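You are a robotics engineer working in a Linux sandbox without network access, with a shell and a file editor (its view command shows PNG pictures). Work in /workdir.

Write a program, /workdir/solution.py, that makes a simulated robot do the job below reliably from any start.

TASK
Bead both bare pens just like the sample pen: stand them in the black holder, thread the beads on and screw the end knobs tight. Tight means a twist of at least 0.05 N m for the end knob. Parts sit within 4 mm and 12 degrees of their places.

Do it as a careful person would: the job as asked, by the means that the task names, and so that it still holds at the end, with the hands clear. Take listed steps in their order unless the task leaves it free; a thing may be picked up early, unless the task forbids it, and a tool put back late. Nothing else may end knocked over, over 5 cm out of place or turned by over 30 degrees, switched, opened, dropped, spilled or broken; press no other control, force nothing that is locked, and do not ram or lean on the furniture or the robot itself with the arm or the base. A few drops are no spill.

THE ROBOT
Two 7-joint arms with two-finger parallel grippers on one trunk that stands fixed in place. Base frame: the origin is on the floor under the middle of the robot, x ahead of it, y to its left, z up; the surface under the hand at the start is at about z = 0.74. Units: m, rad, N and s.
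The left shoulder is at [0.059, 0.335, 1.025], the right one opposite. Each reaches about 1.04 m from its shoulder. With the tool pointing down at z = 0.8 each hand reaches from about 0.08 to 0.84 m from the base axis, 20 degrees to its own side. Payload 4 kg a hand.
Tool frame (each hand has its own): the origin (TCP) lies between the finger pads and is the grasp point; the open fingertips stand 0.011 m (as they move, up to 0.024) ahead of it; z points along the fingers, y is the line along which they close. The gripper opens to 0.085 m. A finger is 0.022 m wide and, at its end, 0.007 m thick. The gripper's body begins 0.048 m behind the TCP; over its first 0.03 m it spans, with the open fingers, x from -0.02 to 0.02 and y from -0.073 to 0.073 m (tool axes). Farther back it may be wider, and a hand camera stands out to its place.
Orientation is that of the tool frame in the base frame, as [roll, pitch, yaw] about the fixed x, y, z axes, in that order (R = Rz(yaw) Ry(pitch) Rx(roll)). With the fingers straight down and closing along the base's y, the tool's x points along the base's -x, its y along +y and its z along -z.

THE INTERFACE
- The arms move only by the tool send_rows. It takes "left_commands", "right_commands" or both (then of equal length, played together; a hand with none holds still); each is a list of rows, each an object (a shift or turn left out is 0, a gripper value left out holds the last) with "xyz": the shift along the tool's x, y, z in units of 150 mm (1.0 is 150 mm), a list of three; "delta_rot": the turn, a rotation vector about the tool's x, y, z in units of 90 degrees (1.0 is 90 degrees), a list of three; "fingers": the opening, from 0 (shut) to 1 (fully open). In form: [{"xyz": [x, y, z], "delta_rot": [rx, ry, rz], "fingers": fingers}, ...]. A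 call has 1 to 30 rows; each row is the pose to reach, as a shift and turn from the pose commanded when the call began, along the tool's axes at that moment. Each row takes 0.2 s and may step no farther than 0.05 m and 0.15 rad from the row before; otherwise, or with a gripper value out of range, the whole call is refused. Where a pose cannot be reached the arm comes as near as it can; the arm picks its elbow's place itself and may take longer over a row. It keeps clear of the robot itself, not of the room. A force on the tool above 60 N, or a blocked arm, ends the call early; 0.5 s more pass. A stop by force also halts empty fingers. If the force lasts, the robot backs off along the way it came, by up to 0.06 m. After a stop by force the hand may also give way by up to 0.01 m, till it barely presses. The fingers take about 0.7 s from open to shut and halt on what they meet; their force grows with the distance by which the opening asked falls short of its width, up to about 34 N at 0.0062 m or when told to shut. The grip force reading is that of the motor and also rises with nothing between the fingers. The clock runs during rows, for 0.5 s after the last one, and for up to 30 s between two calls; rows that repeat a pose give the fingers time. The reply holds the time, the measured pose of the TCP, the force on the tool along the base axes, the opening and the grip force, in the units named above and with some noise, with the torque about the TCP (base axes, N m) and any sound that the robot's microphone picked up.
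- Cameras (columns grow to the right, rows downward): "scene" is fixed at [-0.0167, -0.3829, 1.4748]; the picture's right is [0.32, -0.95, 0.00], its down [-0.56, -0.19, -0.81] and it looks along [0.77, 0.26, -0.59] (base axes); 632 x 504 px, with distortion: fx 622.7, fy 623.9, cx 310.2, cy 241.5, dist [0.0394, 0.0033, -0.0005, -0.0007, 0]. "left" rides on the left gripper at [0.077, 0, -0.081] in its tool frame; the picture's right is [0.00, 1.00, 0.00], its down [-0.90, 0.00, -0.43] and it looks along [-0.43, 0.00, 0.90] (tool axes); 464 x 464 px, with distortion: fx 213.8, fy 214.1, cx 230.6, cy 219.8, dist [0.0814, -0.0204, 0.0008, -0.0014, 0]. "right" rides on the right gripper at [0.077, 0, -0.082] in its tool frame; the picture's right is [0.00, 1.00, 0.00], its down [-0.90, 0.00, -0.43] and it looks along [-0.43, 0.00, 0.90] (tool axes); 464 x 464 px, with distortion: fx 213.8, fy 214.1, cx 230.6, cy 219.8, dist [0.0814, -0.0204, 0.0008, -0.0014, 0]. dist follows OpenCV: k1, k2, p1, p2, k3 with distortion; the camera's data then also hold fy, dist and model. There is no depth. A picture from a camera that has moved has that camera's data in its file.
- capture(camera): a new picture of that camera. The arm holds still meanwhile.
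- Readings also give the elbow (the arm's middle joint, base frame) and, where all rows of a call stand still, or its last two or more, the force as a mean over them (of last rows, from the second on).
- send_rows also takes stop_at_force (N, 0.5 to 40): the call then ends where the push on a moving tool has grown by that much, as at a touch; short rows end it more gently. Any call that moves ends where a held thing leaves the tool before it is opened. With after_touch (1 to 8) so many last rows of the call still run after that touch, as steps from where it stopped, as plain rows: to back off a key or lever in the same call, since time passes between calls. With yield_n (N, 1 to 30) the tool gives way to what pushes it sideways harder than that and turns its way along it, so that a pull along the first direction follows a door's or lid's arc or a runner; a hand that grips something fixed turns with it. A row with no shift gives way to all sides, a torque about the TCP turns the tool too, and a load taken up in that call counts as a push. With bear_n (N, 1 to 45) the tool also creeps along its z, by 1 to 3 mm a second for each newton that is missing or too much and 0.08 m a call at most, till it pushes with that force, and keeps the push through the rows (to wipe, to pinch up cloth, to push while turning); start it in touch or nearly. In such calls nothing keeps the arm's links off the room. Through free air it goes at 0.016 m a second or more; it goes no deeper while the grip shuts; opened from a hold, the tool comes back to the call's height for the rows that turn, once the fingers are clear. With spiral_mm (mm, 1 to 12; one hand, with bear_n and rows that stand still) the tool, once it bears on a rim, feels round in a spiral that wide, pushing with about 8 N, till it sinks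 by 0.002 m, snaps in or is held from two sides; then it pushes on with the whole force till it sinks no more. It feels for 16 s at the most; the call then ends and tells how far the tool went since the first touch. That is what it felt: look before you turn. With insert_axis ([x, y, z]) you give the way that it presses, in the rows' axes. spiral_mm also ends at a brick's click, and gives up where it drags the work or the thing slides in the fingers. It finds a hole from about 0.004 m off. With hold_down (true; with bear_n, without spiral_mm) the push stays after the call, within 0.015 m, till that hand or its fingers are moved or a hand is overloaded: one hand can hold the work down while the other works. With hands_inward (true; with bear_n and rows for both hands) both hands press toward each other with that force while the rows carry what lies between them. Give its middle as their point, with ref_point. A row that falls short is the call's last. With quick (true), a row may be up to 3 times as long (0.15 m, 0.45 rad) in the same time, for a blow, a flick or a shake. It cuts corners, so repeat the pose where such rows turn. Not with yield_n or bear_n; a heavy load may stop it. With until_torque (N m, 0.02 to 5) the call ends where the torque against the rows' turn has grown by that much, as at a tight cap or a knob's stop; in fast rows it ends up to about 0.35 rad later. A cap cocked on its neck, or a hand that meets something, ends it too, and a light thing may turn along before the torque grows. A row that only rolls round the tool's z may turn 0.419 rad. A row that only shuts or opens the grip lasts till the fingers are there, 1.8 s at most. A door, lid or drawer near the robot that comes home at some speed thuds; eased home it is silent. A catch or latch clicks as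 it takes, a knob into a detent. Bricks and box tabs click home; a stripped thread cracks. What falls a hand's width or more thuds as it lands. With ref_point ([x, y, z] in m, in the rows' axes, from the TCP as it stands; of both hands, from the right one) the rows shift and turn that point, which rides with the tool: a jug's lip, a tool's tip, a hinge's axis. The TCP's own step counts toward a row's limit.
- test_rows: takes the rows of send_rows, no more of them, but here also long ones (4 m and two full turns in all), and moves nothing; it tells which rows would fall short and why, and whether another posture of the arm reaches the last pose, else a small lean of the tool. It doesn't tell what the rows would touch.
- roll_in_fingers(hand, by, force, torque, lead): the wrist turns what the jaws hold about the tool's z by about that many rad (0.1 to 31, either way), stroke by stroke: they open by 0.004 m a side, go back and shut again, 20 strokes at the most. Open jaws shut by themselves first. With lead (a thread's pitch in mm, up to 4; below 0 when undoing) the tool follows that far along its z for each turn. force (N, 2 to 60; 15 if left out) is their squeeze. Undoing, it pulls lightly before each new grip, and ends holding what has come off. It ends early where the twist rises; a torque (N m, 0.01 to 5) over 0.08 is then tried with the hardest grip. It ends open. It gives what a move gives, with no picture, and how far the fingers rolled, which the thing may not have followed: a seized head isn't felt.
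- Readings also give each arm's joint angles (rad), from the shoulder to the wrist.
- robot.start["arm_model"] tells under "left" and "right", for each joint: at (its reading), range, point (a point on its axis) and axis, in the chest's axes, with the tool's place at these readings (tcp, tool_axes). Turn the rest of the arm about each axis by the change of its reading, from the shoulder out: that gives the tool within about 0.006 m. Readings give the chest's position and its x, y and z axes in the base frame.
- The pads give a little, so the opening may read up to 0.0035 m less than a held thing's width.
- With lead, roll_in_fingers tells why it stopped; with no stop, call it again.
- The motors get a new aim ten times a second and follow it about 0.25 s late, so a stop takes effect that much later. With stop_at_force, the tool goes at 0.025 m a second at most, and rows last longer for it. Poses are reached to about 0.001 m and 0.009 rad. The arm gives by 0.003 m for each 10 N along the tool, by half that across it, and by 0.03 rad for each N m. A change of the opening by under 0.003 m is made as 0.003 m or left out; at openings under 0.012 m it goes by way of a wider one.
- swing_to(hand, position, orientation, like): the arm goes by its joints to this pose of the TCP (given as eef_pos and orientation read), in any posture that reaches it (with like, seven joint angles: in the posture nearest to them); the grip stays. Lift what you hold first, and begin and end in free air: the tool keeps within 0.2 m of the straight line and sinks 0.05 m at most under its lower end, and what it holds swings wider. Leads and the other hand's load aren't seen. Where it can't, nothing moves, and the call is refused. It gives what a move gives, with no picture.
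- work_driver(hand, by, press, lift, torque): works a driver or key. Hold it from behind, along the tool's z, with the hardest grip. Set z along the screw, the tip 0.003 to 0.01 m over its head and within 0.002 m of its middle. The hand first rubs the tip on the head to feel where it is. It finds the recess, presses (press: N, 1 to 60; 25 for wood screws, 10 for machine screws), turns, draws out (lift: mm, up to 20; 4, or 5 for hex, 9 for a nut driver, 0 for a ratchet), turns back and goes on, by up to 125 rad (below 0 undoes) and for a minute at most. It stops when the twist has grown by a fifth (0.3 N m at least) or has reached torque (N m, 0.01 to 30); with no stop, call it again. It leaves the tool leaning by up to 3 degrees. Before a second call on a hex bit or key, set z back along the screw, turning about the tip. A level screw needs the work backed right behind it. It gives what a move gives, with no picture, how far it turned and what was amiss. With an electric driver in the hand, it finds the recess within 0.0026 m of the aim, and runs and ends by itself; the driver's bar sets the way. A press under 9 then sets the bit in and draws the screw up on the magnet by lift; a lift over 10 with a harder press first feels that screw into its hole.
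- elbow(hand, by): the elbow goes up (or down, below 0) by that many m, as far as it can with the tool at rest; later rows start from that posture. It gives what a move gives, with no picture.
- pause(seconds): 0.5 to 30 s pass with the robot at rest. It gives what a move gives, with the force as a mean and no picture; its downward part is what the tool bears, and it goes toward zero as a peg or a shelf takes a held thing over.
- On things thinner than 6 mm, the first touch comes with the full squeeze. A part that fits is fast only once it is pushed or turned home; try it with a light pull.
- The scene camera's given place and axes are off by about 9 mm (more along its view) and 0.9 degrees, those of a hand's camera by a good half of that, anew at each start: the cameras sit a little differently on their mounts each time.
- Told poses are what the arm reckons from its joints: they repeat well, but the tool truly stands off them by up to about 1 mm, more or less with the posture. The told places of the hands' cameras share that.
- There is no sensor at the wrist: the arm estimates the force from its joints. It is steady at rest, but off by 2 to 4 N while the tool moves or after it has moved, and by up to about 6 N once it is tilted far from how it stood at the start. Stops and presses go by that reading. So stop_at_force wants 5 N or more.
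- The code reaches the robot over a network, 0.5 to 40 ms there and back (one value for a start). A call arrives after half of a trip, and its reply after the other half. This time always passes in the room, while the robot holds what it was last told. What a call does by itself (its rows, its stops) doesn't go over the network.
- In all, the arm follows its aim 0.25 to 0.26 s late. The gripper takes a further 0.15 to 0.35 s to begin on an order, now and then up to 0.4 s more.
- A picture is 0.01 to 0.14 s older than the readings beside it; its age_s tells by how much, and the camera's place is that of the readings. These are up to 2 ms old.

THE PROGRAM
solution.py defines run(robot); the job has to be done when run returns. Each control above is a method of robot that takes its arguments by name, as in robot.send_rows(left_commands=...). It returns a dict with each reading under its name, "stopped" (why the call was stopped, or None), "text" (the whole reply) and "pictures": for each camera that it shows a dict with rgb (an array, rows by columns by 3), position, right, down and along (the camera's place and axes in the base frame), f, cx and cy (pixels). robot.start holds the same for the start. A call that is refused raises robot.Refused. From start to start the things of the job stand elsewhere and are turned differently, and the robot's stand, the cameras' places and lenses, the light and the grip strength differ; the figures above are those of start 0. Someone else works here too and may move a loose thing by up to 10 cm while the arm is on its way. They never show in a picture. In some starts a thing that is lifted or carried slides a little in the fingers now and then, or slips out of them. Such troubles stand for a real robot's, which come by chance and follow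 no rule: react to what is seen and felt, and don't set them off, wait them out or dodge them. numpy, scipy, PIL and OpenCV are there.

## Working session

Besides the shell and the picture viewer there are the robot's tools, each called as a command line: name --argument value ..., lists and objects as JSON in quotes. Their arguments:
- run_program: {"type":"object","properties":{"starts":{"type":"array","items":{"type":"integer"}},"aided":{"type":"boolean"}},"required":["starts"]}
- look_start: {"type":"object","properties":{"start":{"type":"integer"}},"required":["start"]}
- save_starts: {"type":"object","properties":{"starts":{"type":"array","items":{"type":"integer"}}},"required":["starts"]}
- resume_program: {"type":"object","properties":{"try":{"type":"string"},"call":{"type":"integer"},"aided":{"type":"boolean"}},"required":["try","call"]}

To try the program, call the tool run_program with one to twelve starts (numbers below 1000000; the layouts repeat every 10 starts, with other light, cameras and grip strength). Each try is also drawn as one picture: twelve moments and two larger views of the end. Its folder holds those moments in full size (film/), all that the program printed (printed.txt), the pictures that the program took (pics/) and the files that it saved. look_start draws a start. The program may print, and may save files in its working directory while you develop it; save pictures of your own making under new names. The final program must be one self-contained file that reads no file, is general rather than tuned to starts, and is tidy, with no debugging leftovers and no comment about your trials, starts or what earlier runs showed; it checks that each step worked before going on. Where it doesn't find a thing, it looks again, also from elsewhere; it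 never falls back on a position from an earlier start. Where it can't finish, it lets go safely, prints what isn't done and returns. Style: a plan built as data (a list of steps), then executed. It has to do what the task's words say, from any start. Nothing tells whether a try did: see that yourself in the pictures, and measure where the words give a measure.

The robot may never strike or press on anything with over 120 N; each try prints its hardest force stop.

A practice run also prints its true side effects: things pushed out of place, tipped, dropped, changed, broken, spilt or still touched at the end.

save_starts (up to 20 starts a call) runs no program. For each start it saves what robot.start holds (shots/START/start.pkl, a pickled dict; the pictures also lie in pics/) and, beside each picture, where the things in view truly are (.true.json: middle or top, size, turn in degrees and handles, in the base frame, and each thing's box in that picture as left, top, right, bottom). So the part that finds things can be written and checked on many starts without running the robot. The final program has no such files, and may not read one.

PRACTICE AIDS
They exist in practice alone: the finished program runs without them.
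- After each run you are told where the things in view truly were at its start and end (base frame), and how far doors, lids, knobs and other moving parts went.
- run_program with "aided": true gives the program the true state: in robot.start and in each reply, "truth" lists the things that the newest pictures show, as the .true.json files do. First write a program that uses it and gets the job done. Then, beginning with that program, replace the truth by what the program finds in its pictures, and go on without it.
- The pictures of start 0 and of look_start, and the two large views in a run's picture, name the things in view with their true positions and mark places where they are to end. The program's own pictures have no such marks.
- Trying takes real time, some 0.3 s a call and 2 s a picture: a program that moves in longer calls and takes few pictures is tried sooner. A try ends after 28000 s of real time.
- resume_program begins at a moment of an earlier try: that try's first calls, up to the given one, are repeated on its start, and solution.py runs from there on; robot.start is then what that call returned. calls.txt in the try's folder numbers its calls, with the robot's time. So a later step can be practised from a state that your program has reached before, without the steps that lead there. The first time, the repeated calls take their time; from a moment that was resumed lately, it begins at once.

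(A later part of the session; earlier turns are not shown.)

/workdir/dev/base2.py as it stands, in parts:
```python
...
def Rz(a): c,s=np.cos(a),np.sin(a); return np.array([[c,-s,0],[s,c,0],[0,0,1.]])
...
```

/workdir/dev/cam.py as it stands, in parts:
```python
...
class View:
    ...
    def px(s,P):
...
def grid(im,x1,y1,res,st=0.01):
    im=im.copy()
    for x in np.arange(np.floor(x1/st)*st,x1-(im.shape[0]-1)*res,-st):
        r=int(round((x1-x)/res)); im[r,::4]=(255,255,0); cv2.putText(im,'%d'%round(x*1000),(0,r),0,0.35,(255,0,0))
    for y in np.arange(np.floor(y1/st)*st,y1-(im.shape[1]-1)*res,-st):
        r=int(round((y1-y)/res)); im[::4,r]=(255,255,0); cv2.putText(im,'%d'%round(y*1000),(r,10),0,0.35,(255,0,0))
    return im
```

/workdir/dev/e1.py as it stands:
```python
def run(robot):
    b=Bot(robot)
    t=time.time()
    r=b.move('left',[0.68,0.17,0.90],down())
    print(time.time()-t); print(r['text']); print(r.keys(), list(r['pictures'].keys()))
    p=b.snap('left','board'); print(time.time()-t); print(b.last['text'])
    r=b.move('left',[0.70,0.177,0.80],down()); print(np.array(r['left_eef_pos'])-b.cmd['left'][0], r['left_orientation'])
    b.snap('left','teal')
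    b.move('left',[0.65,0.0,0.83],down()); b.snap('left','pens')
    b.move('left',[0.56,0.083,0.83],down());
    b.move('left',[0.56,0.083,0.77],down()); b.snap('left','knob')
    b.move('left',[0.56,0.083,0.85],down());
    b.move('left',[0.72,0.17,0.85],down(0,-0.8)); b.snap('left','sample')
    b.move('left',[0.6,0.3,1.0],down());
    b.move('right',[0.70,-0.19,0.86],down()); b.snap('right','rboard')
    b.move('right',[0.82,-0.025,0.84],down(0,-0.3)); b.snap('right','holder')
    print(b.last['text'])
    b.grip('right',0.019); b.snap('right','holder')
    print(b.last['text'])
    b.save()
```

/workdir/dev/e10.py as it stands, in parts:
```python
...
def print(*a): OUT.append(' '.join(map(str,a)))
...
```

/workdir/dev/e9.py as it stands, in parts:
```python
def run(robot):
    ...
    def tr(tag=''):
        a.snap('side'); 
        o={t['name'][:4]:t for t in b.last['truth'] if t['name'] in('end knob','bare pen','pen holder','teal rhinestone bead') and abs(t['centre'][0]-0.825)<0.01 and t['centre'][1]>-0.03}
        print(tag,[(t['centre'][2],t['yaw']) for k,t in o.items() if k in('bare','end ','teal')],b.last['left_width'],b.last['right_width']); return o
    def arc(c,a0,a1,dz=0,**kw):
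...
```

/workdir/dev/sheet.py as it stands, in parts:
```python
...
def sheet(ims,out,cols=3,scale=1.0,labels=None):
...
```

View /workdir/v/s.png

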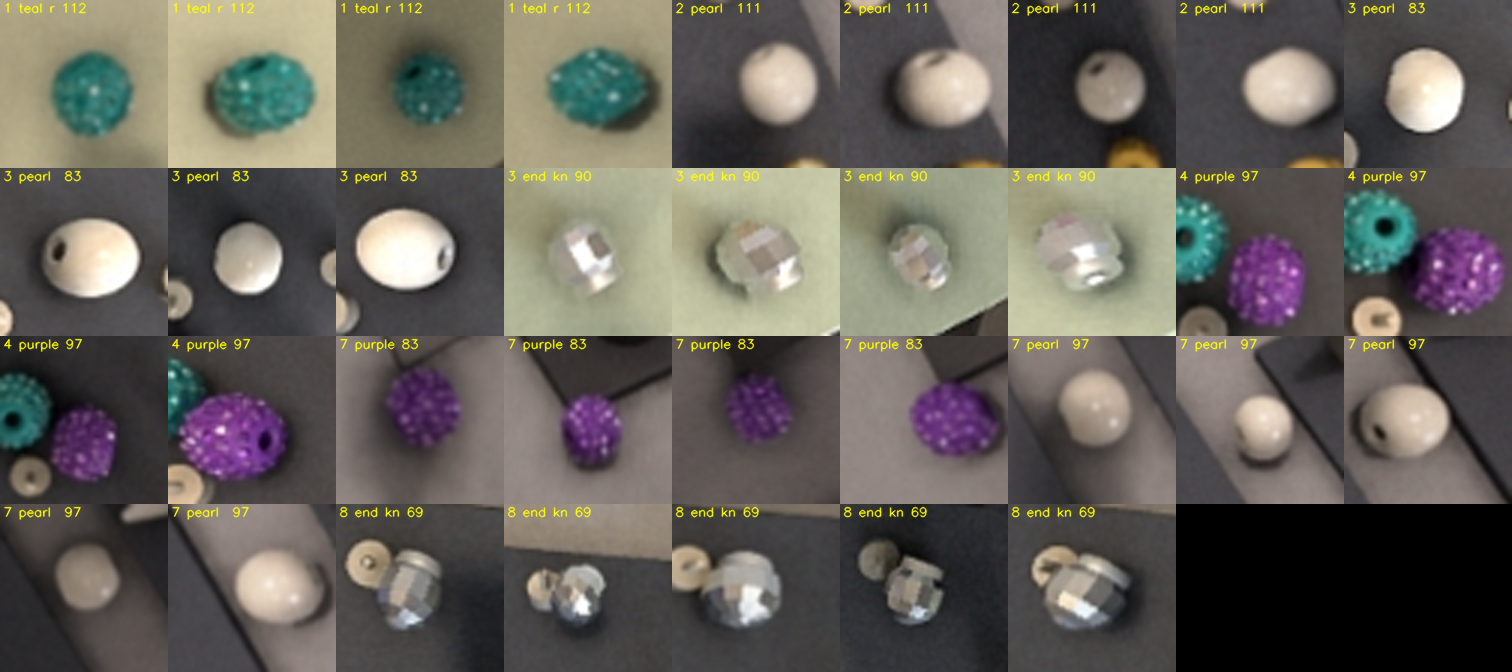

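```bash
cd /workdir; cat > dev/t2.py <<'E'
import sys,pickle,glob,numpy as np,cv2
sys.path.insert(0,'/workdir/dev')
from cam import *; from sheet import sheet
from base2 import *
L=pickle.load(open('runs/015_start0/log.pkl','rb'))
cal=np.load('dev/cal_l0.npy'); print(cal)
O=np.array([0.715,-0.0108,0]);B=Rz(-2*D)
def orth(v,x0,x1,y0,y1,z,res):
    X,Y=np.meshgrid(np.arange(x1,x0,-res),np.arange(y1,y0,-res),indexing='ij')
    uv=v.px(np.stack([X,Y,np.full_like(X,z)],-1)@B.T+O).astype(np.float32)
    return grid(cv2.remap(v.rgb,uv[...,0],uv[...,1],cv2.INTER_CUBIC),x1,y1,res,0.02)
a=orth(View(L[7],cal[:6]),-0.15,0.16,-0.01,0.29,0.753,0.0004)
b=orth(View(L[15],cal[:6]),-0.15,0.16,-0.15,0.15,0.753,0.0004)
sheet([a,b],'v/s.png',2)
seen={}
for p in L:
    for t in p['state'].get('truth',[]): seen[t['name']]=t
for k in seen: print(seen[k])
E
python3 dev/t2.py
```

```text
[ 0.0001 -0.0003 -0.0015 -0.0021 -0.0036 -0.003 ]
{'name': 'pen holder', 'centre': [0.83, -0.025, 0.77], 'size': [0.13, 0.07, 0.044], 'yaw': 100.0, 'tilt': 0, 'foot_top_z': [0.748, 0.792]}
{'name': 'bare pen', 'centre': [0.675, -0.009, 0.772], 'size': [0.012, 0.012, 0.15], 'yaw': -2.0, 'tilt': 90, 'foot_top_z': [0.766, 0.778]}
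{'name': 'purple rhinestone bead', 'centre': [0.616, 0.296, 0.748], 'size': [0.019, 0.019, 0.016], 'yaw': -53.0, 'tilt': 0, 'foot_top_z': [0.74, 0.756]}
{'name': 'silver spacer', 'centre': [0.727, -0.239, 0.761], 'size': [0.015, 0.015, 0.008], 'yaw': 178.0, 'tilt': 0, 'foot_top_z': [0.757, 0.765]}
{'name': 'pearl bead', 'centre': [0.722, 0.088, 0.756], 'size': [0.019, 0.019, 0.016], 'yaw': 131.0, 'tilt': 0, 'foot_top_z': [0.748, 0.764]}
{'name': 'gold spacer', 'centre': [0.671, -0.237, 0.761], 'size': [0.015, 0.015, 0.008], 'yaw': 178.0, 'tilt': 0, 'foot_top_z': [0.757, 0.765]}
{'name': 'teal rhinestone bead', 'centre': [0.698, 0.177, 0.761], 'size': [0.019, 0.019, 0.016], 'yaw': 93.0, 'tilt': 0, 'foot_top_z': [0.753, 0.769]}
{'name': 'end knob', 'centre': [0.546, 0.083, 0.748], 'size': [0.016, 0.016, 0.016], 'yaw': -150.0, 'tilt': 0, 'foot_top_z': [0.74, 0.756]}
{'name': 'pink rhinestone bead', 'centre': [0.684, 0.218, 0.765], 'size': [0.019, 0.019, 0.016], 'yaw': 178.0, 'tilt': 0, 'foot_top_z': [0.757, 0.773]}
{'name': 'sample pen', 'centre': [0.826, 0.156, 0.833], 'size': [0.019, 0.019, 0.16], 'yaw': -92.0, 'tilt': 0, 'foot_top_z': [0.753, 0.913]}
{'name': 'black rhinestone bead', 'centre': [0.617, -0.138, 0.765], 'size': [0.019, 0.019, 0.016], 'yaw': 178.0, 'tilt': 0, 'foot_top_z': [0.757, 0.773]}
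{'name': 'pen rest', 'centre': [0.648, 0.006, 0.76], 'size': [0.13, 0.09, 0.025], 'yaw': -92.0, 'tilt': 0, 'foot_top_z': [0.748, 0.773]}
{'name': 'blue rhinestone bead', 'centre': [0.73, -0.141, 0.765], 'size': [0.019, 0.019, 0.016], 'yaw': 178.0, 'tilt': 0, 'foot_top_z': [0.757, 0.773]}
{'name': 'bead peg plate', 'centre': [0.683, 0.17, 0.755], 'size': [0.134, 0.15, 0.015], 'yaw': -92.0, 'tilt': 0, 'foot_top_z': [0.748, 0.763]}
```

View /workdir/v/s.png

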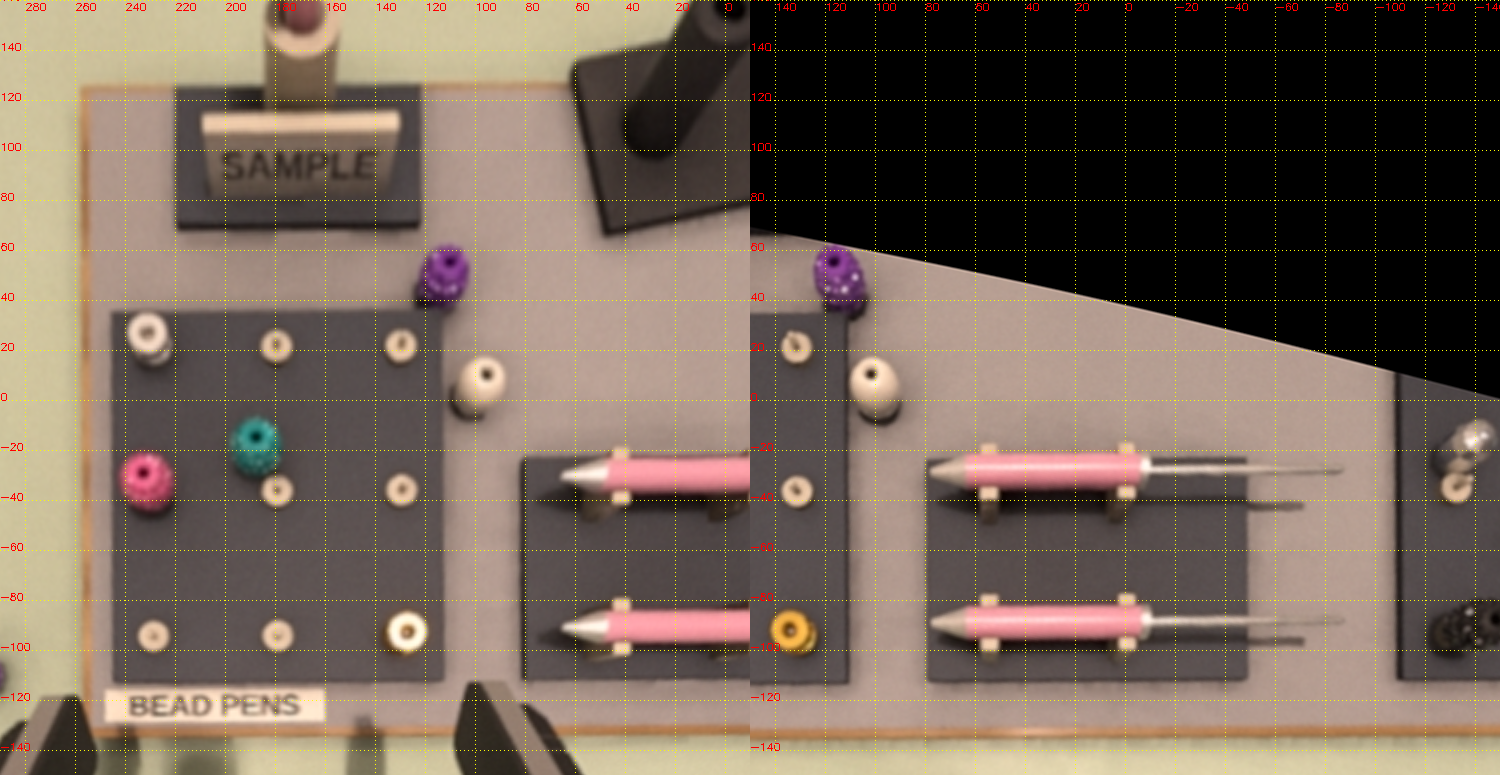

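```bash
cd /workdir; cat > dev/t3.py <<'E'
import sys,pickle,glob,numpy as np,cv2
sys.path.insert(0,'/workdir/dev')
from cam import *; from sheet import sheet
from base2 import *
L=pickle.load(open('runs/015_start0/log.pkl','rb'))
def orth(pic,ax,res=0.0005):
    v=View(pic); s=pic['state']; p=np.array(s['left_eef_pos']); R=Rot.from_euler('xyz',s['left_orientation']).as_matrix()
    Zz,U=np.meshgrid(np.arange(-0.22,0.04,res),np.arange(-0.11,0.11,res),indexing='ij')
    P=p+U[...,None]*R[:,ax]+Zz[...,None]*R[:,2]
    uv=v.px(P).astype(np.float32); im=cv2.remap(v.rgb,uv[...,0],uv[...,1],cv2.INTER_CUBIC)
    im=(255*(im/255.)**0.6).astype(np.uint8)
    for z in np.arange(-0.2,0.04,0.02):
        r=int(round((z+0.22)/res)); im[r,::4]=(255,255,0); cv2.putText(im,'%d'%round(z*1000),(0,r),0,0.35,(255,0,0))
    for z in np.arange(-0.1,0.11,0.02):
        r=int(round((z+0.11)/res)); im[::4,r]=(255,255,0); cv2.putText(im,'%d'%round(z*1000),(r,10),0,0.35,(255,0,0))
    print(R.T@(v.p-p),s['left_width'])
    return im
sheet([orth(L[29],0),orth(L[30],1),orth(L[32],1),orth(L[31],1)],'v/s.png',4)
E
python3 dev/t3.py
```

```text
[ 0.0135  0.3513 -0.1558] 0.0196
[ 0.3505 -0.0131 -0.1556] 0.0196
[-0.3507  0.0132 -0.1562] 0.0347
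[ 0.3515 -0.014  -0.1556] 0.0848
```

View /workdir/v/s.png

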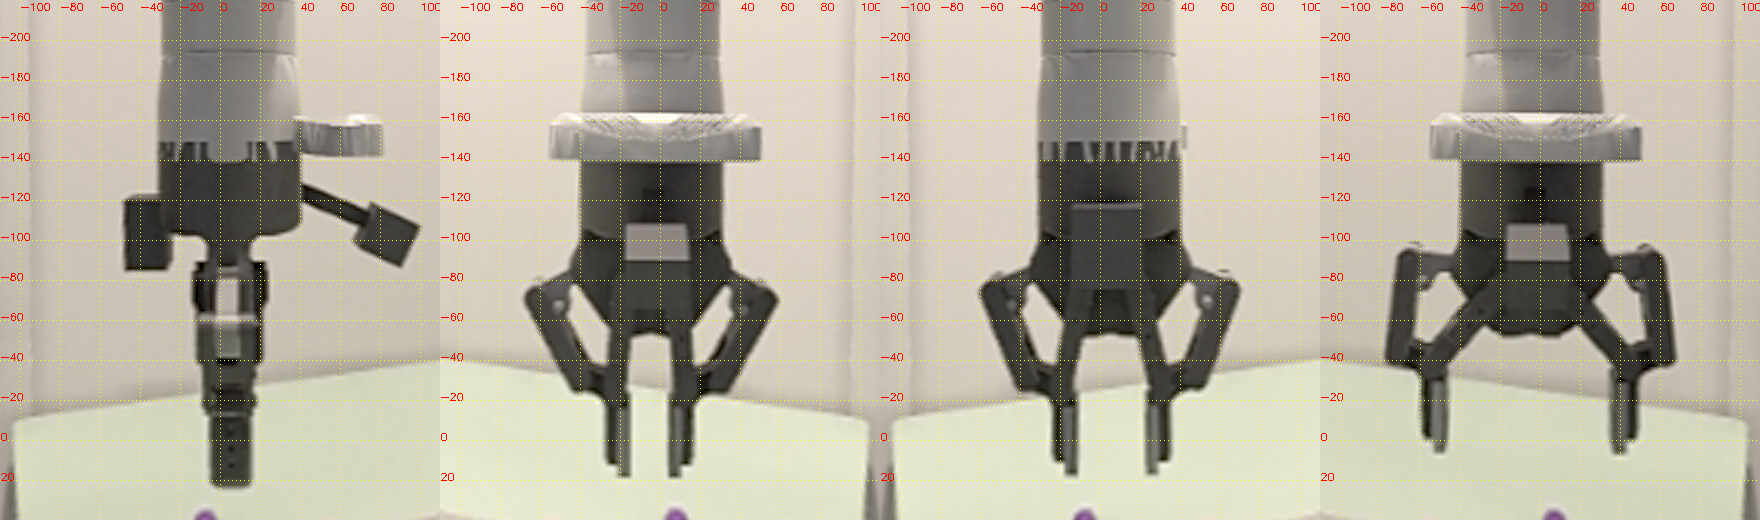

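```bash
cd /workdir
cat dev/cal1.py; python3 - <<'E'
import pickle
for r in ('008','009','011','012','013'):
    L=pickle.load(open(f'/workdir/runs/{r}_start0/log.pkl','rb'))
    print(r,[(i,p['cam'][0],p['tag']) for i,p in enumerate(L)][:45])
E
```

```text
import sys; sys.path.insert(0,'dev')
from cam import *
from scipy.optimize import least_squares
from scipy import ndimage as ni
np.set_printoptions(precision=3,suppress=True,linewidth=160)
def samp(img,uv):
    uv=uv.astype(np.float32); return ni.map_coordinates(img,[uv[...,1],uv[...,0]],order=1,mode='nearest')
def circle(v,c,r,w=0.003,sign=-1,it=3):
    g=v.rgb.astype(float).mean(2)
    th=np.linspace(0,2*np.pi,32,endpoint=False); E=np.c_[np.cos(th),np.sin(th),0*th]
    c=np.array(c,float)
    for _ in range(it):
        rr=r+np.linspace(-w,w,25)
        I=samp(g,v.px(c+E[:,None]*rr[None,:,None]))
        G=np.maximum(sign*np.diff(I,axis=1),0)**2
        rm=(rr[1:]+rr[:-1])/2
        e=(G*rm).sum(1)/(G.sum(1)+1e-9)
        A=np.c_[E[:,:2],np.ones(32)]; W=np.ones(32)
        for k in range(4):
            x=np.linalg.lstsq(A*W[:,None],e*W,rcond=None)[0]; res=e-A@x; W=1/np.sqrt(1+(res/0.0003)**2)
        c[:2]+=x[:2]
    return c,x[2],np.sqrt(np.mean(res**2))
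if __name__=='__main__':
    L=pickle.load(open('runs/003_start0/log.pkl','rb'))
    V=[View(L[i]) for i in range(12)]
    a=np.radians(-2.0); ex=np.array([np.cos(a),np.sin(a),0]); ey=np.array([-np.sin(a),np.cos(a),0])
    o=np.array([0.625,0.122,0.756])
    ids=[(0,1),(0,2),(1,0),(1,1),(2,0),(2,1)]
    P=np.array([o+ex*0.057*i+ey*0.049*j for i,j in ids])
    obs=[]
    for k,v in enumerate(V):
        g=np.log(v.rgb.astype(float).mean(2)+5)
        th=np.linspace(0,2*np.pi,8,endpoint=False); E=np.c_[np.cos(th),np.sin(th),0*th]
        S=np.stack(np.meshgrid(np.arange(-.015,.015,.001),np.arange(-.015,.015,.001),[0]),-1).reshape(-1,3)
        Q=S[:,None,None]+P[None,:,None]
        sc=(samp(g,v.px(Q+E*0.0035))-samp(g,v.px(Q+E*0.008))).mean((1,2))
        s=S[sc.argmax()]
        for j,p in enumerate(P):
            c,r,e=circle(v,p+s,0.0055)
            if e<0.0005: obs.append((k,j,v.px(c)))
        print(k,s*1000,r*1000,e*1000)
    def f(x):
        for v in V: v.set(x[:6])
        Pn=x[6:].reshape(-1,3)
        return np.concatenate([V[k].px(Pn[j])-uv for k,j,uv in obs])
    r=least_squares(f,np.r_[np.zeros(6),P.ravel()],loss='soft_l1',f_scale=0.3,x_scale=0.001)
    print(len(obs),r.x[:3]*1000,np.degrees(r.x[3:6]),np.sqrt(np.mean(r.fun**2)))
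    print(r.x[6:].reshape(-1,3)*1000); print(P*1000)
    C=np.linalg.inv(r.jac.T@r.jac)*np.mean(r.fun**2); print(np.sqrt(np.diag(C))[:9]*1000)
    F=r.fun.reshape(-1,2)
    for k in range(12): 
        m=[i for i,o in enumerate(obs) if o[0]==k]; print(k,F[m].mean(0),F[m].std(0))
    np.save('dev/cal_l0.npy',r.x[:6])
008 [(0, 'l', 'above'), (1, 'l', 'at'), (2, 'l', 'shut'), (3, 'l', 'up'), (4, 'l', 'near'), (5, 'l', 'near'), (6, 'l', 'over'), (7, 'l', 'in'), (8, 'l', 'in'), (9, 'l', 'in'), (10, 'l', 'in'), (11, 'l', 'open'), (12, 'l', 'above'), (13, 'l', 'at'), (14, 'l', 'shut'), (15, 'l', 'up'), (16, 'l', 'near'), (17, 'l', 'near'), (18, 'l', 'over'), (19, 'l', 'in'), (20, 'l', 'in'), (21, 'l', 'in'), (22, 'l', 'in'), (23, 'l', 'open')]
009 [(0, 'l', 'above'), (1, 'l', 'shut'), (2, 'l', 'near'), (3, 'l', 'over'), (4, 'l', 'in'), (5, 'l', 'open'), (6, 'l', 'above'), (7, 'l', 'shut'), (8, 'l', 'near'), (9, 'l', 'over'), (10, 'l', 'in'), (11, 'l', 'over'), (12, 'l', 'in'), (13, 'l', 'over'), (14, 'l', 'in'), (15, 'l', 'over'), (16, 'l', 'in'), (17, 'l', 'open'), (18, 'l', 'above'), (19, 'l', 'shut'), (20, 'l', 'near'), (21, 'l', 'over'), (22, 'l', 'in'), (23, 'l', 'open'), (24, 'l', 'above'), (25, 'l', 'shut'), (26, 'l', 'near'), (27, 'l', 'over'), (28, 'r', 'side')]
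011 [(0, 'r', 'side'), (1, 'r', 'side'), (2, 'r', 'side'), (3, 'r', 'side'), (4, 'r', 'side'), (5, 'r', 'side'), (6, 'r', 'side'), (7, 'r', 'side'), (8, 'r', 'side'), (9, 'r', 'side'), (10, 'r', 'side'), (11, 'r', 'side'), (12, 'r', 'side'), (13, 'r', 'side'), (14, 'r', 'side'), (15, 'r', 'side'), (16, 'r', 'side'), (17, 'r', 'side'), (18, 'r', 'side')]
012 [(0, 'r', 'hold'), (1, 'l', 'side'), (2, 's', ''), (3, 'l', 'side'), (4, 'l', 'side'), (5, 'l', 'side'), (6, 'l', 'side'), (7, 'l', 'side'), (8, 'l', 'side'), (9, 'l', 'side'), (10, 'l', 'side'), (11, 'l', 'side'), (12, 'l', 'side'), (13, 'l', 'side'), (14, 'l', 'side'), (15, 'l', 'side'), (16, 'l', 'side'), (17, 'l', 'side'), (18, 'l', 'side'), (19, 'l', 'side'), (20, 'l', 'side'), (21, 'l', 'side'), (22, 'l', 'side'), (23, 'l', 'side'), (24, 'l', 'side'), (25, 'l', 'side'), (26, 'l', 'side'), (27, 'l', 'side'), (28, 'l', 'side'), (29, 'l', 'side'), (30, 'l', 'side'), (31, 'l', 'side'), (32, 'l', 'side')]
013 [(0, 'l', 'side'), (1, 'l', 'side'), (2, 'l', 'side'), (3, 'l', 'side'), (4, 'l', 'side'), (5, 'l', 'side'), (6, 'l', 'side'), (7, 'l', 'side'), (8, 'l', 'side'), (9, 'l', 'side'), (10, 'l', 'side'), (11, 'l', 'side'), (12, 'l', 'side'), (13, 'l', 'side'), (14, 'l', 'side'), (15, 'l', 'side'), (16, 'l', 'side'), (17, 'l', 'side'), (18, 'l', 'side'), (19, 'l', 'side'), (20, 'l', 'side')]
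```

```bash
cd /workdir; python3 - <<'E'
import pickle,sys
sys.path.insert(0,'dev'); from sheet import sheet
g=lambda r:pickle.load(open(f'/workdir/runs/{r}_start0/log.pkl','rb'))
a,b,c,d=g('008'),g('009'),g('011'),g('012')
P=[a[4],a[16],b[2],b[20],b[26],b[28],d[0],d[1]]
sheet([p['rgb'][40:440,32:432] for p in P],'v/s.png',4,1.1,[p['tag'] for p in P])
E
```

```text
(no output)
```

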